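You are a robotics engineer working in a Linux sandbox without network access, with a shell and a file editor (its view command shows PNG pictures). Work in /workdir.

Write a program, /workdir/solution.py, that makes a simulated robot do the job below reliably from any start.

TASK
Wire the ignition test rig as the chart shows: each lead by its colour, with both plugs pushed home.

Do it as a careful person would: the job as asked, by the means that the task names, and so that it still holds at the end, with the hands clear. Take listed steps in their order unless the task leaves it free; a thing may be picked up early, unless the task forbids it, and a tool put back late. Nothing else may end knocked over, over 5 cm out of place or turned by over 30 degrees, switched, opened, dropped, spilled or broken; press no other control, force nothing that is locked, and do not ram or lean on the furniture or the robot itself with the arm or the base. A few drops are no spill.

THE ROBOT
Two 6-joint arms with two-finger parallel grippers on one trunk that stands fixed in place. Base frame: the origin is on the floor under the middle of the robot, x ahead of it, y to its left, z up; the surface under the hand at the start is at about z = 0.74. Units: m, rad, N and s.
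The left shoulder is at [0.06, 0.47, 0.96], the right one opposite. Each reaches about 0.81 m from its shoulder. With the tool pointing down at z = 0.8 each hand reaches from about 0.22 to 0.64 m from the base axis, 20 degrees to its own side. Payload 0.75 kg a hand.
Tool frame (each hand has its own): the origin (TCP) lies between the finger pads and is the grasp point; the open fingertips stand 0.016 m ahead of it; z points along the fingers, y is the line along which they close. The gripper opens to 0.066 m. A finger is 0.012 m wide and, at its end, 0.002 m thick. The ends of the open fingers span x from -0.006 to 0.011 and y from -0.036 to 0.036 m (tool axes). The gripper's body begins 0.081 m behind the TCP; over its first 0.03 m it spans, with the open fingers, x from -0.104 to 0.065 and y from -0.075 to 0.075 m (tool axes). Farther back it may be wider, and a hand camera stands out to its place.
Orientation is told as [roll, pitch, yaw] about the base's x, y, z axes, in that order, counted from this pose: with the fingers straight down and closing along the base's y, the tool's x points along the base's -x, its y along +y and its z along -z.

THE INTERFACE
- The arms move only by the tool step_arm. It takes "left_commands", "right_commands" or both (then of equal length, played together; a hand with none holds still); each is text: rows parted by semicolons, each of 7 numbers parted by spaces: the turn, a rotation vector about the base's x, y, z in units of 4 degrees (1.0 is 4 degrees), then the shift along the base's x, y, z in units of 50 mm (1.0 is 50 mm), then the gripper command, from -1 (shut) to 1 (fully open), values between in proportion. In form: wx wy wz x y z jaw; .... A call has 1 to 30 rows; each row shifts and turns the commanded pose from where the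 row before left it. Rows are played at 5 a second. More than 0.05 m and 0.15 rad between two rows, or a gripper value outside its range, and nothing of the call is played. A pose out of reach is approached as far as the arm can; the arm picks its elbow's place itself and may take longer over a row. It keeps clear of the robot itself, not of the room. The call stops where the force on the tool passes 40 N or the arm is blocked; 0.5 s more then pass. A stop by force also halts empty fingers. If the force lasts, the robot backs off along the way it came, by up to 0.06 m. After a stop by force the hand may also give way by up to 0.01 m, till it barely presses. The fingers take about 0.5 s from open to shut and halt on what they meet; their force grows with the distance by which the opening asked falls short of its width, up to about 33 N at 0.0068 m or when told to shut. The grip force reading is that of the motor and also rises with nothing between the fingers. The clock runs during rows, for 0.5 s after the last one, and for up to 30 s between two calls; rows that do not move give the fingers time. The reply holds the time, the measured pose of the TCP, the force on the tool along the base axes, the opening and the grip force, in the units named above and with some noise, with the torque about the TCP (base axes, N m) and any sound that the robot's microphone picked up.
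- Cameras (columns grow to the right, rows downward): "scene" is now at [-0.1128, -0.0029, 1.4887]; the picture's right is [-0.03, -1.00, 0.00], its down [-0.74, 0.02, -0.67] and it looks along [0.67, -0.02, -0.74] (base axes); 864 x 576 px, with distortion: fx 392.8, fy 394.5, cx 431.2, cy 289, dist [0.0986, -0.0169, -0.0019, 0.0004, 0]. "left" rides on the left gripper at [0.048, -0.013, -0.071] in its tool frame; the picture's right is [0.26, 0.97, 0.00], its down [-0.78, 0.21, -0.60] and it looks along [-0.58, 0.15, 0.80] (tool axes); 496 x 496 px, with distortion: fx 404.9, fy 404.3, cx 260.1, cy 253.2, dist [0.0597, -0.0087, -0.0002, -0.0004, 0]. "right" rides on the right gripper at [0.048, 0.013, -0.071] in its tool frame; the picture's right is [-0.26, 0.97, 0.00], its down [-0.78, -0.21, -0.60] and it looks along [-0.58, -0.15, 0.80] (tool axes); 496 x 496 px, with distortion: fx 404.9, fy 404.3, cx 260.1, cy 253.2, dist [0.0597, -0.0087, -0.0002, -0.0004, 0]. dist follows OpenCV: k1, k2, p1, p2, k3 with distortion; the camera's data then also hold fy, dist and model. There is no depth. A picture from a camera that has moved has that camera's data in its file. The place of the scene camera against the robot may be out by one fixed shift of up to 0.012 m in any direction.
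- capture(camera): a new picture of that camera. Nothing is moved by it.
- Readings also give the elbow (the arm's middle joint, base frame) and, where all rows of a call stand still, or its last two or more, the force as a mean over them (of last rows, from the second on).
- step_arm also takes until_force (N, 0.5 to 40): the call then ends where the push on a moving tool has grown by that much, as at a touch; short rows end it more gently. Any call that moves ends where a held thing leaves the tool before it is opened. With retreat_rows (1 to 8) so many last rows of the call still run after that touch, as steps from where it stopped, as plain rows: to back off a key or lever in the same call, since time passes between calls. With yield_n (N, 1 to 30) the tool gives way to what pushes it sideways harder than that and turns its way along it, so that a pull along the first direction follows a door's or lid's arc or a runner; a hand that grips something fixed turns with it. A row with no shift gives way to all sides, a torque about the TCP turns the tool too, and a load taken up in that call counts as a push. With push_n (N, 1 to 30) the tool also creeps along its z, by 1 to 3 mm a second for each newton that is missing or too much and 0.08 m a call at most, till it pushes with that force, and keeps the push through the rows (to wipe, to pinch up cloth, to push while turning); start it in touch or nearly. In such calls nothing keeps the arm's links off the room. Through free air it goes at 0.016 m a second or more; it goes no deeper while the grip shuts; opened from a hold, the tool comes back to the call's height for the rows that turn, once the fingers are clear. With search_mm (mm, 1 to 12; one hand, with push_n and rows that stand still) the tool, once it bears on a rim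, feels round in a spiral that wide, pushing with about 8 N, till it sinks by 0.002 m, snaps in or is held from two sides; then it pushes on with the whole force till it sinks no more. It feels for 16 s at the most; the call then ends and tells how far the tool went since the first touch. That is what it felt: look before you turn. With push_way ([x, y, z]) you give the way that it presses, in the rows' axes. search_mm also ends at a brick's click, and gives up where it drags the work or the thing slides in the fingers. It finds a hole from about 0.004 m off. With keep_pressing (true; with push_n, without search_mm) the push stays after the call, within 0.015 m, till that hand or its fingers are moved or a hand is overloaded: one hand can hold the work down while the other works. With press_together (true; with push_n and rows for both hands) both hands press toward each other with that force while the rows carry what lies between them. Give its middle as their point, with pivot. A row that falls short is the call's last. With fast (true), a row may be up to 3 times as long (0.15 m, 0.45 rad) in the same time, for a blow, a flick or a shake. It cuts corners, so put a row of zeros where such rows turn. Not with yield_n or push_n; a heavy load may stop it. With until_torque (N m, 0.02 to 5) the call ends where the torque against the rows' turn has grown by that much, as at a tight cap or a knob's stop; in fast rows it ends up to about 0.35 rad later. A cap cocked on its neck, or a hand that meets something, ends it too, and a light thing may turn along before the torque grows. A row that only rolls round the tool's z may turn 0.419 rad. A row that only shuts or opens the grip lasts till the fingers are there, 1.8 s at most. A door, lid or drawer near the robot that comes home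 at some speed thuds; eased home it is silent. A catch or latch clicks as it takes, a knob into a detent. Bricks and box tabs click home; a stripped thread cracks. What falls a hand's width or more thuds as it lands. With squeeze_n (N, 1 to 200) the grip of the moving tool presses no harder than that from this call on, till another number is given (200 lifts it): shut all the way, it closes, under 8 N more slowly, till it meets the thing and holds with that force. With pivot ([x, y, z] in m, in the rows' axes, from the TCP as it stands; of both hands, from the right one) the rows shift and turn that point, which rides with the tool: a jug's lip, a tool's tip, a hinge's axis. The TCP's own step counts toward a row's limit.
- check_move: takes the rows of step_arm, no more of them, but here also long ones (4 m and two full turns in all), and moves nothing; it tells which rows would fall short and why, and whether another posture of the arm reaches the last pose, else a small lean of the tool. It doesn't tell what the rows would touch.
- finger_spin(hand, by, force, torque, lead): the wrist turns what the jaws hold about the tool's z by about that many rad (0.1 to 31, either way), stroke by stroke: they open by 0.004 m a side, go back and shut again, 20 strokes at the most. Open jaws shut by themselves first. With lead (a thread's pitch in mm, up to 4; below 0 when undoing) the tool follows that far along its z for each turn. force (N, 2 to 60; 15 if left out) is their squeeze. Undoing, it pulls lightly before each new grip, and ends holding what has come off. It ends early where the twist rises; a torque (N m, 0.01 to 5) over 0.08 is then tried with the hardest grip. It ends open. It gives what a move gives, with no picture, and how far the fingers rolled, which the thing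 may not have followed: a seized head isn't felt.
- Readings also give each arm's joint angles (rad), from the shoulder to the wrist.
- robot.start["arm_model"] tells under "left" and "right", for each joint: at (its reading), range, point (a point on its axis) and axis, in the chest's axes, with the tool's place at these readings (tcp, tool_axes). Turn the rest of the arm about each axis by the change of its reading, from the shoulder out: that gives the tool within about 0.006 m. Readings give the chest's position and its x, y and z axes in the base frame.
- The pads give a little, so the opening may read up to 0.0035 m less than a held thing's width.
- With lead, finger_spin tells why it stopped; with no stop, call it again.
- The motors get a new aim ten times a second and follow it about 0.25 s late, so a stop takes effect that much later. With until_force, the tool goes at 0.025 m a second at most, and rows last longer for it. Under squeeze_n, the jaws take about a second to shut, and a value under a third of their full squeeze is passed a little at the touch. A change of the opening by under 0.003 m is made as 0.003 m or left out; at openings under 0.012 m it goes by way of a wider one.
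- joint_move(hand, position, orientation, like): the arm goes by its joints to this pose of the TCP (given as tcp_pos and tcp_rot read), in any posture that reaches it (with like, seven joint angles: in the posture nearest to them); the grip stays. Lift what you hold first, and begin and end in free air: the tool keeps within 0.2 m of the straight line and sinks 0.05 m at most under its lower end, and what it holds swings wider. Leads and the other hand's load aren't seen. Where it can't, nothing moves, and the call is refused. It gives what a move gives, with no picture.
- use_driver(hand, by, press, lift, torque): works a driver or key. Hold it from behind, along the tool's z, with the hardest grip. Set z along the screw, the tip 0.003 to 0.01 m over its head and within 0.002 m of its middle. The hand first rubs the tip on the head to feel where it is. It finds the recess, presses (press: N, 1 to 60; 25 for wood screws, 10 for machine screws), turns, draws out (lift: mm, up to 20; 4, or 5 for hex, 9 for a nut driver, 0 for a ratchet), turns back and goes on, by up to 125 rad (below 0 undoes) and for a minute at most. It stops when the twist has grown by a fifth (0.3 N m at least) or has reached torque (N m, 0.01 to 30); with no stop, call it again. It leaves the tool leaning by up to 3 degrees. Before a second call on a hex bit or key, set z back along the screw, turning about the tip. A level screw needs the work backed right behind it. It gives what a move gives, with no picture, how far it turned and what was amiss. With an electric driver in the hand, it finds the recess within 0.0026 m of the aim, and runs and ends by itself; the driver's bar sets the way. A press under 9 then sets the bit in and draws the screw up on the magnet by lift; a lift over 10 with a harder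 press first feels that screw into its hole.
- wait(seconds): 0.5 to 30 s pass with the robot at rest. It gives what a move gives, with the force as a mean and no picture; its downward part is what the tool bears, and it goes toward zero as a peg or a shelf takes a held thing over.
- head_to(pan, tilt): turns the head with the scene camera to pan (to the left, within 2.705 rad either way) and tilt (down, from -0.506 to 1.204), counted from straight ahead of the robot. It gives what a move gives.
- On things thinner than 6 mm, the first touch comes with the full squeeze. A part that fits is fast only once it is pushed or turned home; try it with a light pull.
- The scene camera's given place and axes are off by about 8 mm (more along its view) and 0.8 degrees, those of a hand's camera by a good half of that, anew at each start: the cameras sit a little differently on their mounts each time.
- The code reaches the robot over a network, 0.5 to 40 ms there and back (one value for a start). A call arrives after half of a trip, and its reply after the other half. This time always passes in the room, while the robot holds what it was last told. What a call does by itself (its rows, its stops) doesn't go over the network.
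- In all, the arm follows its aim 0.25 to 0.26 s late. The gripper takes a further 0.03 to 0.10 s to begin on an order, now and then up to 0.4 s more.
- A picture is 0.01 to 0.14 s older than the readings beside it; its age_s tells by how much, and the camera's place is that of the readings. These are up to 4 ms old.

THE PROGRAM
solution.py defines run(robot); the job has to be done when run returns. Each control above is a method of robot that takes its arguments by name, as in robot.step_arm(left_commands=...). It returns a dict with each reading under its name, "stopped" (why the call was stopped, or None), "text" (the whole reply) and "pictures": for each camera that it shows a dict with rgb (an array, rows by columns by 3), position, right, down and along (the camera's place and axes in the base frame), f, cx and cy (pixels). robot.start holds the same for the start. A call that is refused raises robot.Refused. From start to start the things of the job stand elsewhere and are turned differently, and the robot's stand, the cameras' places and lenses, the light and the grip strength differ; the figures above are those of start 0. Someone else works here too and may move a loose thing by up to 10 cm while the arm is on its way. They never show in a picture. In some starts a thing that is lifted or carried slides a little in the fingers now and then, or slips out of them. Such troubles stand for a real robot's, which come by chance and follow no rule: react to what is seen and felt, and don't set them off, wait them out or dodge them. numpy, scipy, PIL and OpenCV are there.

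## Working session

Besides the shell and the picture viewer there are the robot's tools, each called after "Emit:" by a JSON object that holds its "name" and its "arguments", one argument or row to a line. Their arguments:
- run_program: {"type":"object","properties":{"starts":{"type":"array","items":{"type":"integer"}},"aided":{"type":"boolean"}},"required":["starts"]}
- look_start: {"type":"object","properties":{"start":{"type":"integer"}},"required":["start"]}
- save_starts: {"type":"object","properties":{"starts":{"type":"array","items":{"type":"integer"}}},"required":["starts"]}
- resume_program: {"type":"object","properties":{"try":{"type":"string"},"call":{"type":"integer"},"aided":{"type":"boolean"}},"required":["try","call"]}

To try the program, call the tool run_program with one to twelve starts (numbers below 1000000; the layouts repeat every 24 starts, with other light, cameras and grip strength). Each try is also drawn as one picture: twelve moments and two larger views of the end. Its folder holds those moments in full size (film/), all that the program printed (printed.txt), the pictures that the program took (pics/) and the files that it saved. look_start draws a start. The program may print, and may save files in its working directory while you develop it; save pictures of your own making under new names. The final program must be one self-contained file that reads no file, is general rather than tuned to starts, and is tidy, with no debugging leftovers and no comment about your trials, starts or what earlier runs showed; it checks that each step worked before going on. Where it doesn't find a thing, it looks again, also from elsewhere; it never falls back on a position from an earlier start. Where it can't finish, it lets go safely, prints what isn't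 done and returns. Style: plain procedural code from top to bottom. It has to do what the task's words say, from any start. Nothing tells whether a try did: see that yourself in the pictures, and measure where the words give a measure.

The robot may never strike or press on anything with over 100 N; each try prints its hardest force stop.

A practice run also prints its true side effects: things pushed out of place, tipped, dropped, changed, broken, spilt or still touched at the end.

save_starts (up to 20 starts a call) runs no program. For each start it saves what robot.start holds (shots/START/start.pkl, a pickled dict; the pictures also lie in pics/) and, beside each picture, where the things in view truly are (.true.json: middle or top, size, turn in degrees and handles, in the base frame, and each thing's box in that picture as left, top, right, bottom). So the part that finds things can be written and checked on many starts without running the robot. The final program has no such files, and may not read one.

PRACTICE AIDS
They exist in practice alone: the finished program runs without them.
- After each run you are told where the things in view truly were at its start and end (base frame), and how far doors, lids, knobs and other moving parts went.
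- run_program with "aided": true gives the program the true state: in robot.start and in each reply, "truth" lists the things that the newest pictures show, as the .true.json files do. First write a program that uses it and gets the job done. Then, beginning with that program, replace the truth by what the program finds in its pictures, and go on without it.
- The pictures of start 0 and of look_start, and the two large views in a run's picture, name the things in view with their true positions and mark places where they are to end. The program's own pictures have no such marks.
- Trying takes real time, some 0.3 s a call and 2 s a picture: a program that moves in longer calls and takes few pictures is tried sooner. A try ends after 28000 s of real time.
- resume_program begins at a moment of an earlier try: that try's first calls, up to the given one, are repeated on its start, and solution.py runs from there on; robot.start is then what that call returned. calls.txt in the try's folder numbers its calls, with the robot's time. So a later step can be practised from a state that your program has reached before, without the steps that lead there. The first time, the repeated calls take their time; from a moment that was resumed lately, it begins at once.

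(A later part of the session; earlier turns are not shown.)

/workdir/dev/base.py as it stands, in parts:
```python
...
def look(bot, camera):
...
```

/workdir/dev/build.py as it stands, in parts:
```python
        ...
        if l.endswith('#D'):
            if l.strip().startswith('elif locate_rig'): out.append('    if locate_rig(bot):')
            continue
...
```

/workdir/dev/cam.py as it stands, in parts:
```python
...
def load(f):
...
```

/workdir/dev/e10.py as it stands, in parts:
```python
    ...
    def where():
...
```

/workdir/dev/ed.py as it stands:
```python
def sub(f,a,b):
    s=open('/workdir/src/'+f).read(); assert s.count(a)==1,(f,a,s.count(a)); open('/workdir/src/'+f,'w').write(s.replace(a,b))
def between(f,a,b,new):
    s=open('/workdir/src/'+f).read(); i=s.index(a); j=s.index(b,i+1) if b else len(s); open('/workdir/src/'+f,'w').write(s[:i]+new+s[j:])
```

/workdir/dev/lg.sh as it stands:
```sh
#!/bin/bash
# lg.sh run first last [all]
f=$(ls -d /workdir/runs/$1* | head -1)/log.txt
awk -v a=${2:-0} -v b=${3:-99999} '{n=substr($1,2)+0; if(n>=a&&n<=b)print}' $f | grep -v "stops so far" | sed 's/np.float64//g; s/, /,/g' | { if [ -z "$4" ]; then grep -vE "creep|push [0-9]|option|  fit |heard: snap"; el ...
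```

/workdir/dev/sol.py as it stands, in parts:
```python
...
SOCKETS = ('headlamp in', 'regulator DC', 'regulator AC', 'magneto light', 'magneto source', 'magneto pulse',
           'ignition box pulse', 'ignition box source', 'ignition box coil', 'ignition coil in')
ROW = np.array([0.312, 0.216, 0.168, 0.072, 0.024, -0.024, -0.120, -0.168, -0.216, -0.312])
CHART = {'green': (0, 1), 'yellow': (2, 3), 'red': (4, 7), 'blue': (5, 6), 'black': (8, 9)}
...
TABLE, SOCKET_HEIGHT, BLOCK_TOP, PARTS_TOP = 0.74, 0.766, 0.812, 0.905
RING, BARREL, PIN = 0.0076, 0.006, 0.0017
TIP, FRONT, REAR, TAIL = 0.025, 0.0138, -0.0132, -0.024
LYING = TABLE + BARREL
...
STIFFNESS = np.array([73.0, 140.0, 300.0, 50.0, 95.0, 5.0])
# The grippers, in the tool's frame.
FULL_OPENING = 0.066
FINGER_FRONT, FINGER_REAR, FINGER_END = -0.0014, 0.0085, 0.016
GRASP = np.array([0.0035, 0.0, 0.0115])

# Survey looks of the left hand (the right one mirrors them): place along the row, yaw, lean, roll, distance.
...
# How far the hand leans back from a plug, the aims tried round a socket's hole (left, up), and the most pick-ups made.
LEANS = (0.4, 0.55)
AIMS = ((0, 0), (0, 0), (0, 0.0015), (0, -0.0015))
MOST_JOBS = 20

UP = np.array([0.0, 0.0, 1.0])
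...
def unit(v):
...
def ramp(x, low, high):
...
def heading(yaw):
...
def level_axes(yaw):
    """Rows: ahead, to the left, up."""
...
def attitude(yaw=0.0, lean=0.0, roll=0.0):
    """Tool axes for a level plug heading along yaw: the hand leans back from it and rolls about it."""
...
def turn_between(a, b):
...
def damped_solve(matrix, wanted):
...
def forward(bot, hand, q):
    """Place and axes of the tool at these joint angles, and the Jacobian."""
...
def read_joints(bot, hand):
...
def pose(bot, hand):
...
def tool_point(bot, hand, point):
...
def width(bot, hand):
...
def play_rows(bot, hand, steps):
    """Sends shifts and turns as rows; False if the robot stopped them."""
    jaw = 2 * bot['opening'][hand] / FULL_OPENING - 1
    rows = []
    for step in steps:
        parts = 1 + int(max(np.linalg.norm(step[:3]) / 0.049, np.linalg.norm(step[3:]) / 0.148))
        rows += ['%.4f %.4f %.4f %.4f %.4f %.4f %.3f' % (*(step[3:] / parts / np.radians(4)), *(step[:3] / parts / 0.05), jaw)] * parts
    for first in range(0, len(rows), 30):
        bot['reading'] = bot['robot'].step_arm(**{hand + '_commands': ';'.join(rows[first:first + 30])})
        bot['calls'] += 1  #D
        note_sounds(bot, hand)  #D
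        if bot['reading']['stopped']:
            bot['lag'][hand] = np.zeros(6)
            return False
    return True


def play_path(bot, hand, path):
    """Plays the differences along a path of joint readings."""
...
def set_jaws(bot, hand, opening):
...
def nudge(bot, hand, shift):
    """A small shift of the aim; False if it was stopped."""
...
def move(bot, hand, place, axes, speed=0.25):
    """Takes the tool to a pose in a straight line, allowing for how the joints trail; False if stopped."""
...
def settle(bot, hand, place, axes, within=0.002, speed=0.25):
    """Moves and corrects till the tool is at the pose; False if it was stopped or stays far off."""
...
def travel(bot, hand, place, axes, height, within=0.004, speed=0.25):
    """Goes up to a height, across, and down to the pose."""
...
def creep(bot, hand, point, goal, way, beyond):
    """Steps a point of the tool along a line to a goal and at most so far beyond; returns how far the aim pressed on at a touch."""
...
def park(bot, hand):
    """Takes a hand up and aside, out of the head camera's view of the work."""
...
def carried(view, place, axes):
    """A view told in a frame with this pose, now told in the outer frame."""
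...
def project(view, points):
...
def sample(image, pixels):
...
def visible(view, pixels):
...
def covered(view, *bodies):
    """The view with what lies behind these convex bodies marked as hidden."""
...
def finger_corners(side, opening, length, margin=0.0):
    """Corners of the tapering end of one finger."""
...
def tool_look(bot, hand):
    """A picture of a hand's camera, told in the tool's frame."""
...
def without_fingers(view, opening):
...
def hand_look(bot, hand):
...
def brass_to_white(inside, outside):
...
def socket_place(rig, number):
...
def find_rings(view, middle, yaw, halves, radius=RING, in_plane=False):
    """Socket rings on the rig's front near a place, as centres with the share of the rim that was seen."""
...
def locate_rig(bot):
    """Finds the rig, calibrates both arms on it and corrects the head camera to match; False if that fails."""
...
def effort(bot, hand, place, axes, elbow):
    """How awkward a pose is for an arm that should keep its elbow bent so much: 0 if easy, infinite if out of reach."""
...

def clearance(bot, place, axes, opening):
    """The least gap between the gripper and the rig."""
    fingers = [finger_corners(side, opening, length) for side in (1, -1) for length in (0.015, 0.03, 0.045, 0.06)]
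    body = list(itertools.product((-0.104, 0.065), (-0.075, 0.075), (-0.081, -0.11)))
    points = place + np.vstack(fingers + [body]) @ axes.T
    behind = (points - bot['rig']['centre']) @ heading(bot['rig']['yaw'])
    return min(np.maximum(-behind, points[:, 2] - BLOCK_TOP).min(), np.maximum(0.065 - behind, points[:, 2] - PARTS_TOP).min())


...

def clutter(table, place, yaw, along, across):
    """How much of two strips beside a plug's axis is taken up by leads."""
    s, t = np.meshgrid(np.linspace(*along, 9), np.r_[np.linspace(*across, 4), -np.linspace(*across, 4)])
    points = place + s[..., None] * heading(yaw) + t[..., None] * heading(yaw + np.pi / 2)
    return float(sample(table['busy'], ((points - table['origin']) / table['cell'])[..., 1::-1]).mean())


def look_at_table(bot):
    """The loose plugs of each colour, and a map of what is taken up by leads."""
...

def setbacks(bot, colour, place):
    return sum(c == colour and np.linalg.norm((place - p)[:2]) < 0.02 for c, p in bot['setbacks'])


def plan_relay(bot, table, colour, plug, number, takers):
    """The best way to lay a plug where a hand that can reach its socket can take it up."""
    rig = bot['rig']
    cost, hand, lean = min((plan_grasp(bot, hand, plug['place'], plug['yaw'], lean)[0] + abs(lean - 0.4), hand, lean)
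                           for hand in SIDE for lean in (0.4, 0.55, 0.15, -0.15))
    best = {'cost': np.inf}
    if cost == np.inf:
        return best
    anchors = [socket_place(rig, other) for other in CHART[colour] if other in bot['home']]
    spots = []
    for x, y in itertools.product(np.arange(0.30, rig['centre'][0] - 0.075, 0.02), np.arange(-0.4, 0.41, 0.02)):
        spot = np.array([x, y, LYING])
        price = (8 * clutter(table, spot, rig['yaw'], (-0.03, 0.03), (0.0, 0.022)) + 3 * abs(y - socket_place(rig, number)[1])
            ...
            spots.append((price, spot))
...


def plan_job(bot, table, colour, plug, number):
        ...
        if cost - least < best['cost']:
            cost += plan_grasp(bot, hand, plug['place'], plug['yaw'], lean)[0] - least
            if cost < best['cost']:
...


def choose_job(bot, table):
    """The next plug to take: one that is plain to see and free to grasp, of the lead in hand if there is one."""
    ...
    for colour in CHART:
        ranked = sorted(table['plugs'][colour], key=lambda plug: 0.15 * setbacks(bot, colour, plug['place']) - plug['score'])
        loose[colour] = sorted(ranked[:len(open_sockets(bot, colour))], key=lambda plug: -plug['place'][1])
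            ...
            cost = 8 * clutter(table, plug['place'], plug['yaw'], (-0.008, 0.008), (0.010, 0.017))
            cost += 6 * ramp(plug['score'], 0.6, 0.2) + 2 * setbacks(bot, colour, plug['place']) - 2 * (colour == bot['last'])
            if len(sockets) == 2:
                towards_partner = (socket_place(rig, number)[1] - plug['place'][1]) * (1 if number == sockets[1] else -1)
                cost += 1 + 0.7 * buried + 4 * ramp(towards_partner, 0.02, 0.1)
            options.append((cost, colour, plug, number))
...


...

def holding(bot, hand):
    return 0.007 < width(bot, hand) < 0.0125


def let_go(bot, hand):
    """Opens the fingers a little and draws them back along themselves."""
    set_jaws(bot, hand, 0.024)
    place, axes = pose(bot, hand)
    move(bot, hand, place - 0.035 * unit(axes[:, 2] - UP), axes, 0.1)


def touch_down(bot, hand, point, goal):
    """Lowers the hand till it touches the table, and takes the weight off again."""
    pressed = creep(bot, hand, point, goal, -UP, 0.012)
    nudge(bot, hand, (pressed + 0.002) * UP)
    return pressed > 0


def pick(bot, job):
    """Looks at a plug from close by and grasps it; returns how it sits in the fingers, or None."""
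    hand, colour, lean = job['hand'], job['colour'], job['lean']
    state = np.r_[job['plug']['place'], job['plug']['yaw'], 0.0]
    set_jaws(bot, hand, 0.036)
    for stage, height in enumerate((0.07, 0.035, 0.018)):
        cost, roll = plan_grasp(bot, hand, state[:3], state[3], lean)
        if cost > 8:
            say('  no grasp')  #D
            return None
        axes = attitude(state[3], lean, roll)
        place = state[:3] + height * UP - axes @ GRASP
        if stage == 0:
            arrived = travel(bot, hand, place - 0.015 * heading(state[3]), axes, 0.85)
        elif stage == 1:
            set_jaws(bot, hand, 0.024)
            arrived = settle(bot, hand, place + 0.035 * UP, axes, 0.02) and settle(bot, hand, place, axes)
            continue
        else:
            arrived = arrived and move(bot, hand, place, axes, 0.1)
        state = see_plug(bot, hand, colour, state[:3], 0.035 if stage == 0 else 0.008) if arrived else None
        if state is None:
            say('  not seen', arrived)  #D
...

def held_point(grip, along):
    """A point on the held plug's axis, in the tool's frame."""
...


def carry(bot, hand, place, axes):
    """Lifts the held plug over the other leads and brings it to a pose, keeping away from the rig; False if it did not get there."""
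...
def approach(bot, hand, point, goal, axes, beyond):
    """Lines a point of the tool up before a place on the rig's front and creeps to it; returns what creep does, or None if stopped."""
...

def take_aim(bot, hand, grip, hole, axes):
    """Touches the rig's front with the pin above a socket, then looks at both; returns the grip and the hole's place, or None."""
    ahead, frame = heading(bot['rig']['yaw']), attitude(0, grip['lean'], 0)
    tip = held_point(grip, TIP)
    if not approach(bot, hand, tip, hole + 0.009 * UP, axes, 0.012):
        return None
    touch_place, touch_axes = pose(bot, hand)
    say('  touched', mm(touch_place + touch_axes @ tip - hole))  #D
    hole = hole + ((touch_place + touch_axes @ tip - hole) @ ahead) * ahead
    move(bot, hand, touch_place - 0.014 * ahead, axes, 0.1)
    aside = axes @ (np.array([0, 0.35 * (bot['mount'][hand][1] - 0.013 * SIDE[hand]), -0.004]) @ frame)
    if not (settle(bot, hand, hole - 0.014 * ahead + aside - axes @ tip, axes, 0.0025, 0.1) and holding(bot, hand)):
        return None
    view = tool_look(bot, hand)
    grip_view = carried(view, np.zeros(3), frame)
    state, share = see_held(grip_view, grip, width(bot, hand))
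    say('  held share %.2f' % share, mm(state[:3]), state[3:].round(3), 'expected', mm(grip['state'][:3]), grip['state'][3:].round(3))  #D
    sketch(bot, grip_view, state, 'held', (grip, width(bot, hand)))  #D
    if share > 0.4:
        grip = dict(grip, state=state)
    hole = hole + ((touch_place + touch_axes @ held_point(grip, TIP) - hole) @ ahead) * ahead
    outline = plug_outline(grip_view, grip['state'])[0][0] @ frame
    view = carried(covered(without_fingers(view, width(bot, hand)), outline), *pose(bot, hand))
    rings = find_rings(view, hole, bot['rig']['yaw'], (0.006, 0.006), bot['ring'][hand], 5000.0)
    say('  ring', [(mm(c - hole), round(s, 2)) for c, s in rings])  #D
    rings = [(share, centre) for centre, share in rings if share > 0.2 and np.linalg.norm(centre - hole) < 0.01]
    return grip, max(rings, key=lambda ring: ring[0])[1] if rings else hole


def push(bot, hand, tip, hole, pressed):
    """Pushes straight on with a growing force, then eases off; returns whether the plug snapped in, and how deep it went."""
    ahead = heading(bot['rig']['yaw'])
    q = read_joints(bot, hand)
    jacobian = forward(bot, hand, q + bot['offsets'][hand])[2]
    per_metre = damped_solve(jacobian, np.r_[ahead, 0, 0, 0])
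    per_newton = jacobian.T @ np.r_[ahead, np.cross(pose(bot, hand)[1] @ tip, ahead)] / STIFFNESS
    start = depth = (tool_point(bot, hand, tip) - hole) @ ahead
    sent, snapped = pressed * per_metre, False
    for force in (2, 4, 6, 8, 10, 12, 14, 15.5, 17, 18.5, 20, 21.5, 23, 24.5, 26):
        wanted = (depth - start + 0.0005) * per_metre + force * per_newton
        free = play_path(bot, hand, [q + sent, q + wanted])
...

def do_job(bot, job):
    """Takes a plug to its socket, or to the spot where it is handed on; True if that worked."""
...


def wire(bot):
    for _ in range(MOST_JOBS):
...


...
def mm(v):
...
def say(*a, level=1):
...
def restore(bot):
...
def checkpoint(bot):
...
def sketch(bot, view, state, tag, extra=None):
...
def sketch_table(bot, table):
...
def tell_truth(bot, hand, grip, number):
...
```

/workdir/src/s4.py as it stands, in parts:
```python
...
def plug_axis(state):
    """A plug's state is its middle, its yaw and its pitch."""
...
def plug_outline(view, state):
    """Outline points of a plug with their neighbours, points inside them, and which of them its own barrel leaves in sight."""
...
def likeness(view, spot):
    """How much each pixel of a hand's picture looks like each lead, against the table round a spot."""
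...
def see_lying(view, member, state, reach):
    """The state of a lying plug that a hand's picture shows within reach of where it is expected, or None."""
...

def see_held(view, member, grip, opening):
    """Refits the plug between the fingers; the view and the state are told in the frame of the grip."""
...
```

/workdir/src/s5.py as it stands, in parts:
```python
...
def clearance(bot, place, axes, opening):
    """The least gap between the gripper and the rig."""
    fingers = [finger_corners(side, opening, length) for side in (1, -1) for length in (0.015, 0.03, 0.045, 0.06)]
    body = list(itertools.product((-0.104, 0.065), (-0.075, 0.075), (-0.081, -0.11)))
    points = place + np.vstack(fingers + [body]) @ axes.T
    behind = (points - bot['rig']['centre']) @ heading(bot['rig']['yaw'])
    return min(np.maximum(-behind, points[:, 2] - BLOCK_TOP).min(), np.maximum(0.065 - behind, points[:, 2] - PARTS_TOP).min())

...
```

```bash
cd /workdir/dev; cat > p3.py <<'EOF'
from ed import *
sub('s0.py','LEANS = (0.4, 0.55)','LEANS = (0.45, 0.58)')
sub('s0.py','MOST_JOBS = 20','MOST_JOBS = 36')
sub('s0.py','FULL_OPENING = 0.066','FULL_OPENING, LOOK_OPENING, NARROW_OPENING = 0.066, 0.036, 0.021')
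sub('s0.py','GRASP = np.array([0.0035, 0.0, 0.0115])','GRASP = np.array([0.0035, 0.0, 0.0115])\nSIGHT = np.array([-0.007, 0.0, 0.072])')
sub('s4.py','def see_held(','''def crowding(view, others, state, along, across, heights):
    """How much of two boxes beside a plug's axis a picture shows taken up by other leads."""
    s, t, h = np.meshgrid(np.linspace(*along, 7), np.r_[np.linspace(*across, 4), -np.linspace(*across, 4)], heights)
    pixels = project(view, state[:3] + np.c_[s.ravel(), t.ravel(), h.ravel()] @ level_axes(state[3]))[None]
    return float(np.mean((sample(others, pixels) > 0.7) & visible(view, pixels)))


def see_gap(view, state, yaw):
    """How far a plug stands out from the ring of its socket, or None if the ring is not made out."""
    ahead, left, _ = level_axes(yaw)
    angles, gaps = np.linspace(0.4, np.pi - 0.4, 15), np.arange(-0.001, 0.013, 0.0005)
    spokes = np.outer(np.cos(angles), left) + np.outer(np.sin(angles), UP)
    centres = state[:3] + FRONT * plug_axis(state) + gaps[:, None, None] * ahead
    inside, outside = (sample(view['rgb'], project(view, centres + radius * spokes)) for radius in (RING - 0.0007, RING + 0.0007))
    scores = np.maximum(brass_to_white(inside, outside), 0).mean(1)
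    say('  gap', mm(gaps[scores.argmax()]), scores[::2].round(2))  #D
    return gaps[scores.argmax()] if scores.max() > 0.15 else None


def see_held(''')
between('s5.py','def clearance(','def clutter(','''def clearance(bot, place, axes):
    """The least gap between the gripper and the rig, of whose parts the headlamp juts out most."""
    fingers = [finger_corners(side, NARROW_OPENING, length) for side in (1, -1) for length in (0.015, 0.03, 0.045, 0.06)]
    body = list(itertools.product((-0.104, 0.065), (-0.075, 0.0, 0.075), (-0.081, -0.11)))
    points = place + np.vstack(fingers + [body]) @ axes.T
    behind, left, _ = level_axes(bot['rig']['yaw']) @ (points - bot['rig']['centre']).T
    parts = np.where(np.abs(left - ROW[0]) < 0.055, 0.04, 0.055)
    return min(np.maximum(-behind, points[:, 2] - BLOCK_TOP).min(), np.maximum(parts - behind, points[:, 2] - PARTS_TOP).min())


def plan_push(bot, hand, number, lean):
    """The cost and the best roll for pushing a plug into a socket."""
    key = (hand, number, lean)
    if key not in bot['pushes']:
        rig, options = bot['rig'], []
        for roll in np.array([0, -0.15, 0.15, -0.3, 0.3, -0.45, -0.6]) * SIDE[hand]:
            axes = attitude(rig['yaw'], lean, roll)
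            seated = socket_place(rig, number) - FRONT * heading(rig['yaw']) - axes @ GRASP
            cost = max(effort(bot, hand, seated - back * heading(rig['yaw']), axes, 1.0) for back in (0, 0.03))
            cost += 8 * ramp(clearance(bot, seated, axes), 0.004, -0.004)
            options.append((cost + 2 * abs(roll) + 4 * (lean - LEANS[0]), roll))
        bot['pushes'][key] = min(options)
    return bot['pushes'][key]


def plan_grasp(bot, hand, place, yaw, lean):
    """The cost and the best roll for grasping or laying down a plug on the table."""
    best = (np.inf, 0.0)
    for roll in (0, -0.1, 0.1, -0.2, 0.2):
        if 25 * roll ** 2 < best[0]:
            axes = attitude(yaw, lean, roll)
            tcp = np.r_[place[:2], LYING] - axes @ GRASP
            gap = min(clearance(bot, tcp, axes), clearance(bot, tcp + axes @ (GRASP - SIGHT), axes))
            if gap > 0.002:
                best = min(best, (effort(bot, hand, tcp, axes, 0.7) + 25 * roll ** 2 + 2 * ramp(gap, 0.01, 0.002), roll))
    return best


''')
sub('s5.py','''def setbacks(bot, colour, place):
    return sum(c == colour and np.linalg.norm((place - p)[:2]) < 0.02 for c, p in bot['setbacks'])
''','''def setbacks(bot, colour, plug, **alike):
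    """How many jobs of a kind have failed on the plug at this place."""
    return sum(job['colour'] == colour and np.linalg.norm(job['plug']['place'] - plug['place']) < 0.02
               and all(job.get(key) == value for key, value in alike.items()) for job in bot['failed'])
''')
sub('s5.py',"""plug['yaw'], lean)[0] + abs(lean - 0.4), hand, lean)
                           for hand in SIDE for lean in (0.4, 0.55, 0.15, -0.15))""","""plug['yaw'], lean)[0] + abs(lean - LEANS[0])
                            + setbacks(bot, colour, plug, hand=hand, lean=lean), hand, lean) for hand in SIDE for lean in LEANS + (0.2, -0.1))""")
sub('s5.py',"cost += plan_grasp(bot, hand, plug['place'], plug['yaw'], lean)[0] - least","cost += plan_grasp(bot, hand, plug['place'], plug['yaw'], lean)[0] - least + setbacks(bot, colour, plug, hand=hand, lean=lean)")
sub('s5.py',"0.15 * setbacks(bot, colour, plug['place'])","0.15 * setbacks(bot, colour, plug, unseen=True)")
sub('s5.py',"2 * setbacks(bot, colour, plug['place'])","2 * setbacks(bot, colour, plug)")
sub('s5.py',"cost += 1 + 0.7 * buried","cost += 1 + 1.5 * buried")
between('s6.py','def holding(','def held_point(','''def holding(bot, hand):
    return 0.007 < width(bot, hand) < 0.0125


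def let_go(bot, hand):
    """Opens the fingers a little and draws them back along themselves."""
    set_jaws(bot, hand, NARROW_OPENING)
    place, axes = pose(bot, hand)
    move(bot, hand, place - 0.035 * unit(axes[:, 2] - UP), axes, 0.1)


def touch_down(bot, hand, point, goal):
    """Lowers the hand till it touches the table, and takes the weight off again."""
    pressed = creep(bot, hand, point, goal, -UP, 0.012)
    nudge(bot, hand, (pressed + 0.002) * UP)


def look_at_plug(bot, hand, colour, state, reach):
    """The plug's state as the hand's camera shows it (or None), the picture, and where other leads are in it."""
    view = hand_look(bot, hand)
    maps = likeness(view, state)
    seen = see_lying(view, maps.pop(colour), state, reach)
    sketch(bot, view, state if seen is None else seen, 'plug', colour)  #D
    return seen, view, np.max(list(maps.values()), axis=0)


def hover(bot, hand, state, axes):
    """Takes the hand to where its camera has a plug in full view."""
    if bot['opening'][hand] != LOOK_OPENING:
        set_jaws(bot, hand, LOOK_OPENING)
    return travel(bot, hand, state[:3] - axes @ SIGHT, axes, min(0.85, max(0.82, pose(bot, hand)[0][2])))


def straddle(bot, hand, colour, state, axes, along):
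    """Brings the fingers close over a place along a plug; returns the plug's state as seen from there, or None."""
    place = state[:3] + along * heading(state[3]) - axes @ GRASP
    set_jaws(bot, hand, NARROW_OPENING)
    if settle(bot, hand, place + 0.036 * UP, axes) and move(bot, hand, place + 0.018 * UP, axes, 0.1):
        return look_at_plug(bot, hand, colour, state, 0.009)[0]
    return None


def shut_on(bot, hand, colour, lean, state):
    """Shuts the fingers on a plug; returns how it then sits in them, or None."""
    place, axes = pose(bot, hand)
    set_jaws(bot, hand, 0.0)
    say('  shut', width(bot, hand), 'seen', mm(state[:3]), 'grasp', mm(tool_point(bot, hand, GRASP)))  #D
    if not holding(bot, hand):
        let_go(bot, hand)
        return None
    to_grip = attitude(0, lean, 0) @ axes.T
    middle = to_grip @ (state[:3] - place)
    return {'colour': colour, 'lean': lean, 'state': np.array([middle[0], 0.0, middle[2], 0.0, np.arcsin((to_grip @ plug_axis(state))[2])])}


def pick(bot, job):
    """Looks at a lying plug from close by and grasps it where it is freest; returns how it sits in the fingers, or None."""
    hand, colour, lean = job['hand'], job['colour'], job['lean']
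    state, view = np.r_[job['plug']['place'], job['plug']['yaw'], 0.0], None
    for _ in range(3):
        cost, roll = plan_grasp(bot, hand, state[:3], state[3], lean)
        if cost > 8:
            say('  no grasp')  #D
            return None
        axes = attitude(state[3], lean, roll)
        if view is not None and np.linalg.norm(turn_between(pose(bot, hand)[1], axes)) < 0.6:
            break
        if not hover(bot, hand, state, axes):
            return None
        state, view, others = look_at_plug(bot, hand, colour, state, 0.024)
        if state is None:
            job['unseen'] = True
            return None
    else:
        return None
    options = [(crowding(view, others, state, (s - 0.006, s + 0.006), (0.002, 0.013), (-0.003, 0.003, 0.008)) + 3 * abs(s), s)
               for s in np.arange(-0.006, 0.0041, 0.002)]
    along = min(options)[1]
    covered_nose = crowding(view, others, state, (along, TIP), (0.0, 0.005), (0.004, 0.008)) > 0.03
    say('  crowding', [round(o[0] - 3 * abs(o[1]), 2) for o in options], 'along', mm(along), 'nose', covered_nose)  #D
    state = straddle(bot, hand, colour, state, axes, along)
    if state is None:
        return None
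    touch_down(bot, hand, GRASP, state[:3] + along * heading(state[3]))
    place, axes = pose(bot, hand)
    state[2] = BARREL + min((place + finger_corners(side, NARROW_OPENING, 0) @ axes.T)[:, 2].min() for side in (1, -1))
    state[4] = 0.0
    grip = shut_on(bot, hand, colour, lean, state)
    drawn_back = place - 0.03 * heading(state[3]) + 0.004 * UP
    if grip is not None and covered_nose and clearance(bot, drawn_back, axes) > 0.005:
        move(bot, hand, drawn_back, axes, 0.06)
    return grip


''')
between('s6.py','def take_aim(','def do_job(','''def take_aim(bot, hand, grip, hole, axes):
    """Touches the rig's front with the pin above a socket, then looks at both; returns the grip and the hole's place, or None."""
    ahead, frame = heading(bot['rig']['yaw']), attitude(0, grip['lean'], 0)
    tip = held_point(grip, TIP)
    if not approach(bot, hand, tip, hole + 0.009 * UP, axes, 0.012):
        return None
    touch_place, touch_axes = pose(bot, hand)
    say('  touched', mm(touch_place + touch_axes @ tip - hole))  #D
    hole = hole + ((touch_place + touch_axes @ tip - hole) @ ahead) * ahead
    move(bot, hand, touch_place - 0.014 * ahead, axes, 0.1)
    aside = axes @ (np.array([0, 0.35 * (bot['mount'][hand][1] - 0.013 * SIDE[hand]), -0.004]) @ frame)
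    if not (settle(bot, hand, hole - 0.014 * ahead + aside - axes @ tip, axes, 0.0025, 0.1) and holding(bot, hand)):
        return None
    view = tool_look(bot, hand)
    grip_view = carried(view, np.zeros(3), frame)
    member = likeness(carried(without_fingers(view, width(bot, hand)), *pose(bot, hand)), hole - 0.07 * ahead)[grip['colour']]
    state, share = see_held(grip_view, member, grip, width(bot, hand))
    say('  held share %.2f' % share, mm(state[:3]), state[3:].round(3), 'expected', mm(grip['state'][:3]), grip['state'][3:].round(3))  #D
    sketch(bot, grip_view, state, 'held', (grip, width(bot, hand)))  #D
    if share > 0.4:
        grip = dict(grip, state=state)
    hole = hole + ((touch_place + touch_axes @ held_point(grip, TIP) - hole) @ ahead) * ahead
    outline = plug_outline(grip_view, grip['state'])[0][0] @ frame
    view = carried(covered(without_fingers(view, width(bot, hand)), outline), *pose(bot, hand))
    rings = find_rings(view, hole, bot['rig']['yaw'], (0.006, 0.006), bot['ring'][hand], True)
    say('  ring', [(mm(c - hole), round(s, 2)) for c, s in rings])  #D
    rings = [(share, centre) for centre, share in rings if share > 0.2 and np.linalg.norm(centre - hole) < 0.01]
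    return grip, max(rings, key=lambda ring: ring[0])[1] if rings else hole


def push(bot, hand, tip, hole, pressed):
    """Pushes straight on with a growing force, then eases off; returns whether the plug snapped in, and how deep it went."""
    ahead = heading(bot['rig']['yaw'])
    q = read_joints(bot, hand)
    jacobian = forward(bot, hand, q + bot['offsets'][hand])[2]
    per_metre = damped_solve(jacobian, np.r_[ahead, 0, 0, 0])
    per_newton = jacobian.T @ np.r_[ahead, np.cross(pose(bot, hand)[1] @ tip, ahead)] / STIFFNESS
    start = depth = (tool_point(bot, hand, tip) - hole) @ ahead
    sent, snapped = pressed * per_metre, False
    for force in (2, 4, 6, 8, 10, 12, 14, 16, 18, 20, 22, 24, 26, 28):
        wanted = (depth - start + 0.0005) * per_metre + (12 if snapped else force) * per_newton
        free = play_path(bot, hand, [q + sent, q + wanted])
        sent, was_in = wanted, snapped
        depth = (tool_point(bot, hand, tip) - hole) @ ahead
        snapped = snapped or 'snap' in bot['reading']['text']
        say('    push', force, mm(tool_point(bot, hand, tip) - hole), bot['reading'][hand + '_force'], bot['reading'][hand + '_torque'], snapped, level=2)  #D
        stuck = force >= 8 and depth < min(0.00025 * force, 0.004)
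        if not free or was_in or (not snapped and (stuck or np.linalg.norm(bot['reading'][hand + '_force']) > 37)):
            break
    say('  pushed', force, 'depth', mm(depth), 'snapped', snapped, 'torque', bot['reading'][hand + '_torque'])  #D
    if free:
        play_path(bot, hand, np.linspace(q + sent, read_joints(bot, hand) - bot['lag'][hand], 4))
        bot['lag'][hand] = np.zeros(6)
    return snapped, depth


def insert(bot, hand, grip, number, roll):
    """Brings the held plug to a socket and pushes it home; True once it has snapped in."""
    yaw = bot['rig']['yaw']
    ahead, left, _ = level_axes(yaw)
    hole = socket_place(bot['rig'], number)
    axes = attitude(yaw, grip['lean'], roll)
    if not carry(bot, hand, hole - 0.04 * ahead + 0.009 * UP - axes @ held_point(grip, TIP), axes):
        return False
    for sideways, upward in AIMS:
        aim = take_aim(bot, hand, grip, hole, axes)
        if aim is None:
            return False
        grip, hole = aim
        tell_truth(bot, hand, grip, number)  #D
        tip = held_point(grip, TIP)
        axes = attitude(yaw, grip['lean'] - np.clip(grip['state'][4], -0.2, 0.04), roll)
        pressed = approach(bot, hand, tip, hole + sideways * left + upward * UP, axes, -0.0003)
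        if pressed is None:
            return False
        say('  at hole', mm(tool_point(bot, hand, tip) - hole), 'pressed', mm(pressed), 'q', read_joints(bot, hand).round(2))  #D
        snapped, depth = push(bot, hand, tip, hole, pressed)
        if not snapped and depth > 0.004:
            snapped, depth = push(bot, hand, tip, hole, 0.0)
        if snapped:
            return True
        for _ in range(3):
            place, now = pose(bot, hand)
            if move(bot, hand, place - (0.015 + (tool_point(bot, hand, tip) - hole) @ ahead) * ahead, now, 0.05):
                break
        if depth > 0.004:
            break
    return False


''')
between('s6.py','def wire(',None,'''def inspect(bot, number, colour):
    """Looks closely at a plug that was pushed home and pushes it again if it stands out; False if it needs another look."""
    rig = bot['rig']
    _, roll, hand, lean = min((*plan_push(bot, hand, number, lean), hand, lean) for hand in SIDE for lean in LEANS)
    park(bot, 'left' if hand == 'right' else 'right')
    axes = attitude(rig['yaw'], lean, roll)
    seated = np.r_[socket_place(rig, number) - FRONT * heading(rig['yaw']), rig['yaw'], 0.0]
    if not hover(bot, hand, seated, axes):
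        return False
    say('INSPECT', number, colour, hand)  #D
    state, view, _ = look_at_plug(bot, hand, colour, seated, 0.014)
    if state is None:
        bot['home'].discard(number)
        return False
    gap = see_gap(view, state, rig['yaw'])
    if gap is not None and gap < 0.0018:
        return True
    state = straddle(bot, hand, colour, state, axes, 0.0)
    if state is not None:
        creep(bot, hand, GRASP, state[:3], -UP, -0.0005)
        grip = shut_on(bot, hand, colour, lean, state)
        if grip is not None:
            tip = held_point(grip, TIP)
            push(bot, hand, tip, tool_point(bot, hand, tip) - 0.007 * heading(rig['yaw']), 0.0)
            let_go(bot, hand)
    return False


def wire(bot):
    """Seats plug after plug; returns the sockets whose plugs were at last seen to be home."""
    colours = {number: colour for colour, numbers in CHART.items() for number in numbers}
    confirmed = set()
    for _ in range(3):
        while len(bot['home']) < len(SOCKETS) and len(bot['failed']) < MOST_SETBACKS and bot['jobs'] < MOST_JOBS:
            checkpoint(bot)  #D
            bot['jobs'] += 1
            table = look_at_table(bot)
            job = choose_job(bot, table)
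            sketch_table(bot, table)  #D
            if job is None:
                break
            say('JOB', job['colour'], job['socket'], job['hand'], 'lean', job['lean'], 'roll', job['roll'], 'from', mm(job['plug']['place']), 'yaw %.2f score %.2f' % (job['plug']['yaw'], job['plug']['score']), 'cost %.1f' % job['cost'], 'relay to %s' % mm(job['spot']) if 'spot' in job else '')  #D
            bot['last'] = job['colour']
            if not do_job(bot, job):
                say('SETBACK')  #D
                bot['failed'].append(job)
        checkpoint(bot)  #D
        seated = sorted(bot['home'])
        confirmed = {number for number in seated if inspect(bot, number, colours[number])}
        if len(confirmed) == len(seated):
            break
    return confirmed


def run(robot):
    bot = {'robot': robot, 'reading': robot.start, 'model': robot.start['arm_model'],
           'opening': dict.fromkeys(SIDE, FULL_OPENING), 'lag': dict.fromkeys(SIDE, np.zeros(6)),
           'offsets': dict.fromkeys(SIDE, np.zeros(6)), 'mount': dict.fromkeys(SIDE, np.zeros(3)), 'head': (np.zeros(3), np.eye(3)),
           'home': set(), 'failed': [], 'pushes': {}, 'last': None, 'jobs': 0}
    resumed = restore(bot)  #D
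    confirmed = wire(bot) if resumed or locate_rig(bot) else set()
    for hand in SIDE:
        park(bot, hand)
    missing = [f'{colour} lead to {SOCKETS[number]}' for colour in CHART for number in CHART[colour] if number not in confirmed]
    print('Not done: ' + '; '.join(missing) if missing else 'All five leads are wired and every plug is home.')
    summary(bot)  #D


''')
sub('s0.py','MOST_JOBS = 36','MOST_JOBS, MOST_SETBACKS = 36, 16')
sub('dbg.py',"        return True\n","        bot['pushes'] = {}\n        return True\ndef summary(bot):\n    print('jobs', bot['jobs'], 'failed', len(bot['failed']), 'calls', bot['calls'])\n")
EOF
python3 p3.py; cd ..; sed -i "s/if l.strip().startswith('elif locate_rig'): out.append('    if locate_rig(bot):')/pass/; s/    src='\\\\n'.join(out)/    src='\\\\n'.join(out).replace('resumed or ','')/" dev/build.py; cat dev/build.py | sed -n 4,12p; python3 dev/build.py runs/021_start9/state1372.pkl; python3 - <<'EOF'
import sys,pickle; sys.path.insert(0,'/workdir/dev')
import sol; from sol import *
st=pickle.load(open('/workdir/runs/021_start9/state0036.pkl','rb'))
bot=dict(st,reading=pickle.load(open('/workdir/shots/0/start.pkl','rb')),pushes={})
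for n in range(10): print(n,[(h[0],l,np.round(plan_push(bot,h,n,l),2).tolist()) for h in SIDE for l in LEANS if plan_push(bot,h,n,l)[0]<20])
EOF
```

```text
if 'final' in sys.argv:
    out=[]
    for l in src.split('\n'):
        if l.endswith('#D'):
            pass
            continue
        out.append(l)
    src='\n'.join(out).replace('resumed or ','')
else:
0 [('l', 0.45, [0.9, -0.45]), ('l', 0.58, [0.82, 0.15])]
1 [('l', 0.45, [0.6, 0.3]), ('l', 0.58, [0.52, 0.0])]
2 [('l', 0.45, [0.0, 0.0]), ('l', 0.58, [0.52, 0.0])]
3 [('l', 0.45, [0.0, 0.0]), ('l', 0.58, [0.52, 0.0])]
4 [('l', 0.45, [0.01, 0.0]), ('l', 0.58, [0.52, 0.0])]
5 [('l', 0.45, [0.6, -0.3]), ('l', 0.58, [0.82, -0.15]), ('r', 0.45, [1.3, 0.6]), ('r', 0.58, [1.96, 0.45])]
6 [('l', 0.58, [3.64, -0.6]), ('r', 0.45, [0.3, 0.15]), ('r', 0.58, [0.52, -0.0])]
7 [('r', 0.45, [0.0, -0.0]), ('r', 0.58, [0.52, -0.0])]
8 [('r', 0.45, [0.0, -0.0]), ('r', 0.58, [0.52, -0.0])]
9 [('r', 0.45, [0.0, -0.0]), ('r', 0.58, [0.52, -0.0])]
```

```bash
cd /workdir/dev; cat > p4.py <<'EOF'
from ed import *
sub('s5.py',"""            cost += 8 * ramp(clearance(bot, seated, axes), 0.004, -0.004)
""","")
sub('s5.py','''    """The cost and the best roll for pushing a plug into a socket."""
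    key = (hand, number, lean)
''','''    """The cost and the best roll for pushing a plug into a socket; under the headlamp the hand has to lean far back."""
    key = (hand, number, lean)
    if SOCKETS[number] == 'headlamp in' and lean < max(LEANS):
        return np.inf, 0.0
''')
sub('s5.py','''    """The least gap between the gripper and the rig, of whose parts the headlamp juts out most."""''','''    """The least gap between the gripper and the rig."""''')
sub('s5.py',"(-0.075, 0.0, 0.075)","(-0.075, 0.075)")
sub('s5.py','''    behind, left, _ = level_axes(bot['rig']['yaw']) @ (points - bot['rig']['centre']).T
    parts = np.where(np.abs(left - ROW[0]) < 0.055, 0.04, 0.055)
''','''    behind = (points - bot['rig']['centre']) @ heading(bot['rig']['yaw'])
''')
sub('s5.py','np.maximum(parts - behind','np.maximum(0.042 - behind')
EOF
python3 p4.py; cd ..; python3 - <<'EOF'
import pickle
st=pickle.load(open('/workdir/runs/021_start9/state1372.pkl','rb'))
st.update(failed=[],jobs=0); pickle.dump(st,open('/workdir/dev/st.pkl','wb'))
EOF
python3 dev/build.py dev/st.pkl
```

```text
(no output)
```

Emit:
{"name": "resume_program", "arguments": {
  "try": "021_start9",
  "call": 1372,
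  "aided": true
}}

```text
start 9: the program ran to its end; ended at 1768 s after 700 calls; force stops 13, the hardest at 50 N; side effects: none; picture: runs/023_start9/film.png
truly, at the start (base frame, m): green test lead middle [0.403, 0.233, 0.744]; green bullet plug middle [0.491, 0.267, 0.746], turned -89.0 degrees; green bullet plug middle [0.488, 0.201, 0.746], turned -89.0 degrees; yellow test lead middle [0.424, 0.264, 0.743]; yellow bullet plug middle [0.504, 0.307, 0.746], turned -86.0 degrees; yellow bullet plug middle [0.516, 0.235, 0.746], turned -90.0 degrees; red test lead middle [0.305, -0.25, 0.743]; red bullet plug middle [0.39, -0.192, 0.746], turned -76.0 degrees; red bullet plug middle [0.407, -0.26, 0.746], turned -76.0 degrees; blue test lead middle [0.377, 0.101, 0.743]; blue bullet plug middle [0.467, 0.125, 0.746], turned -97.0 degrees; blue bullet plug middle [0.459, 0.056, 0.746], turned -97.0 degrees; black test lead middle [0.326, -0.014, 0.743]; black bullet plug middle [0.419, -0.002, 0.746], turned -105.0 degrees; black bullet plug middle [0.401, -0.07, 0.746], turned -105.0 degrees
truly, at the end (base frame, m): green test lead middle [0.47, 0.297, 0.769]; green bullet plug middle [0.546, 0.37, 0.766], turned -90.0 degrees; green bullet plug middle [0.547, 0.274, 0.766], turned -90.0 degrees; yellow test lead middle [0.463, 0.175, 0.754]; yellow bullet plug middle [0.547, 0.226, 0.766], turned -90.0 degrees; yellow bullet plug middle [0.547, 0.128, 0.766], turned -90.0 degrees; red test lead middle [0.462, -0.015, 0.754]; red bullet plug middle [0.547, 0.08, 0.766], turned -90.0 degrees; red bullet plug middle [0.547, -0.11, 0.766], turned -90.0 degrees; blue test lead middle [0.461, -0.02, 0.758]; blue bullet plug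 middle [0.545, 0.032, 0.766], turned -89.0 degrees; blue bullet plug middle [0.547, -0.062, 0.766], turned -90.0 degrees; black test lead middle [0.433, -0.205, 0.75]; black bullet plug middle [0.444, -0.082, 0.746], turned -26.0 degrees; black bullet plug middle [0.547, -0.255, 0.766], turned -90.0 degrees
Not done: yellow lead to regulator AC; red lead to magneto source; red lead to ignition box source; blue lead to ignition box pulse; black lead to ignition box coil; black lead to ignition coil in
jobs 5 failed 0 calls 2072
```

```bash
cd /workdir; W=170 dev/lg.sh 023 0 1720 | cut -c1-170 | head -90
```

```text
[1380] INSPECT 0 green left
[1381]   plug merit 1.27 [548.6,366.9,765.4] [-0.02  0.04]
[1381]   gap 0.0 [0.69 0.77 0.68 0.31 0.11 0.05 0.02 0.   0.   0.   0.   0.   0.   0.03]
[1382] INSPECT 1 green left
[1383]   plug merit 1.24 [546.5,271.8,765.3] [-0.03  0.08]
[1383]   gap 2.5 [0.27 0.35 0.5  0.75 0.74 0.41 0.08 0.01 0.   0.   0.   0.   0.   0.05]
[1387]   plug merit 1.22 [546.2,272.2,766.2] [-0.03  0.09]
[1394]   shut 0.01 seen [546.2,272.2,766.2] grasp [544.6,272.1,764.1]
[1408]   pushed 28 depth 10.7 snapped False torque [0.36,0.5,-0.03]
[1413] INSPECT 2 yellow left
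[1414]   plug merit 1.09 [549.8,224.1,766.2] [-0.04  0.16]
[1414]   gap 6.5 [0.02 0.   0.   0.   0.   0.   0.09 0.18 0.12 0.08 0.04 0.05 0.1  0.09]
[1419]   plug merit 1.04 [549.4,223.9,767.7] [-0.05  0.15]
[1425]   shut 0.01 seen [549.4,223.9,767.7] grasp [547.5,224.2,767.4]
[1439]   pushed 28 depth 7.6 snapped False torque [0.23,0.54,0.13]
[1444] INSPECT 3 yellow left
[1445]   plug merit 0.98 [548.7,126.2,766.3] [-0.02  0.06]
[1445]   gap -1.0 [0.81 0.64 0.2  0.03 0.01 0.   0.   0.   0.   0.06 0.17 0.16 0.09 0.1 ]
[1446] INSPECT 4 red left
[1447]   plug merit -0.09 [563.8,64.2,766.1] [-0.11  0.01]
[1448] INSPECT 5 blue left
[1449]   plug merit 1.40 [545.9,29.6,767.1] [0.01 0.02]
[1449]   gap 0.5 [0.31 0.69 0.7  0.32 0.05 0.01 0.   0.   0.   0.   0.   0.03 0.07 0.07]
[1455] INSPECT 6 blue right
[1456]   plug merit 1.34 [547.3,-63.9,767.7] [-0.    0.11]
[1456]   gap 11.0 [0.04 0.   0.   0.   0.   0.   0.06 0.11 0.04 0.03 0.02 0.11 0.15 0.12]
[1461]   plug merit 1.16 [547.2,-63.6,767.6] [0.01 0.14]
[1468]   shut 0.01 seen [547.2,-63.6,767.6] grasp [546.9,-63.9,767.7]
[1480] STOP right stopped in row 1 (right hand): the arm was blocked; the commanded pose is now the measured one [545.3,-65.6,779.5] [0.9,0.4,1.3]
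[1480]   pushed 24 depth 7.3 snapped False torque [0.07,-0.23,0.03]
[1487] INSPECT 7 red right
[1488]   plug merit -0.07 [559.7,-102.9,766.3] [0.2  0.04]
[1489] INSPECT 9 black right
[1490]   plug merit 0.93 [546.7,-256.9,764.0] [-0.03 -0.02]
[1490]   gap 2.5 [0.07 0.12 0.4  0.75 0.63 0.18 0.07 0.02 0.   0.   0.   0.02 0.01 0.06]
[1495]   plug merit 0.87 [546.2,-256.6,765.3] [-0.03 -0.01]
[1503]   shut 0.0104 seen [546.2,-256.6,765.3] grasp [546.1,-256.8,764.4]
[1517]   pushed 28 depth 7.9 snapped False torque [-0.24,0.37,-0.05]
[1524] JOB red 4 left lean 0.45 roll 0.0 from [404.0,31.5,746.0] yaw 0.52 score 0.49 cost 0.7 
[1527]   plug merit 1.41 [407.0,31.4,747.2] [0.58 0.  ]
[1527]   crowding [(0.1),(0.1),(0.08),(0.07),(0.06),(0.05)] along 4.0 nose True
[1534]   plug merit 1.28 [407.8,31.6,747.5] [0.57 0.01]
[1548]   shut 0.0104 seen [407.8,31.6,746.2] grasp [411.5,32.4,746.5]
[1561]   touched [-1.0,-1.7,7.2]
[1565]   held share 0.88 [-1.0,-0.4,-9.9] [-0.011  0.034] expected [-1.7,0.0,-12.2] [ 0.    -0.002]
[1565]   ring [([-0.0,-2.2,1.2],(0.6))]
[1566]   truth [521.0,76.0,762.0] -believed [-1.5,2.1,-1.8] yaw 0.0 -0.7 tilt 91 2.0 [0.755,0.77]
[1574]   at hole [0.1,-0.4,-0.2] pressed 0.0 q [ 0.78  0.99  0.98 -0.39  0.94  1.02]
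[1584]   pushed 20 depth 12.2 snapped True torque [-0.11,-0.2,-0.15]
[1591] JOB red 7 right lean 0.45 roll -0.0 from [390.5,-124.5,746.0] yaw -1.57 score 0.82 cost -1.6 
[1595]   plug merit 1.45 [392.1,-120.9,747.2] [-1.53  0.  ]
[1595]   crowding [(0.04),(0.04),(0.03),(0.02),(0.02),(0.02)] along 0.0 nose True
[1600]   plug merit 1.18 [392.0,-122.5,746.7] [-1.52  0.02]
[1612]   shut 0.01 seen [392.0,-122.5,746.7] grasp [393.4,-121.7,747.0]
[1626]   touched [-2.1,2.1,6.7]
[1631]   held share 0.94 [1.9,0.1,-11.6] [0.02  0.016] expected [2.4,0.0,-12.1] [ 0.    -0.003]
[1631]   ring [([0.0,1.6,1.5],(0.52))]
[1632]   truth [522.0,-105.0,762.0] -believed [0.9,1.4,-1.2] yaw 0.0 1.0 tilt 89 0.7 [0.754,0.77]
[1639]   at hole [-0.0,-0.7,-0.0] pressed 0.0 q [ 0.75  0.86  1.23 -0.43  0.75  0.99]
[1648]   pushed 18 depth 11.9 snapped True torque [-0.2,0.27,-0.01]
[1659] INSPECT 0 green left
[1660]   plug merit 1.32 [548.6,367.2,765.4] [-0.02  0.04]
[1660]   gap 0.0 [0.73 0.78 0.69 0.31 0.12 0.07 0.03 0.01 0.   0.   0.   0.   0.   0.01]
[1662] INSPECT 1 green left
[1663]   plug merit 1.17 [550.5,271.9,764.2] [-0.01 -0.02]
[1663]   gap 2.0 [0.07 0.12 0.44 0.76 0.55 0.13 0.03 0.01 0.   0.   0.   0.   0.07 0.19]
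[1669]   plug merit 1.10 [549.3,272.0,766.3] [-0.   -0.02]
[1675]   shut 0.01 seen [549.3,272.0,766.3] grasp [547.1,271.9,765.3]
[1689]   pushed 28 depth 7.8 snapped False torque [-0.03,0.17,-0.19]
[1694] INSPECT 2 yellow left
[1695]   plug merit 1.08 [549.5,224.0,766.7] [-0.03  0.16]
[1695]   gap 6.0 [0.03 0.01 0.   0.   0.   0.   0.1  0.19 0.11 0.08 0.03 0.05 0.1  0.08]
[1700]   plug merit 0.99 [549.4,223.7,767.6] [-0.04  0.17]
[1707]   shut 0.01 seen [549.4,223.7,767.6] grasp [548.8,224.2,767.2]
```

```bash
cd /workdir; W=170 dev/lg.sh 023 1372 1380 all; python3 dev/vv.py 023 plug 4 170 2 1381 1383 1414 1445 1449 1456 1490 1663
```

```text
[1377]   option black 8 [240.5,538.5,746.0] yaw 0.92 score 0.56 base 0.86 job inf None False
[1380] INSPECT 0 green left
```

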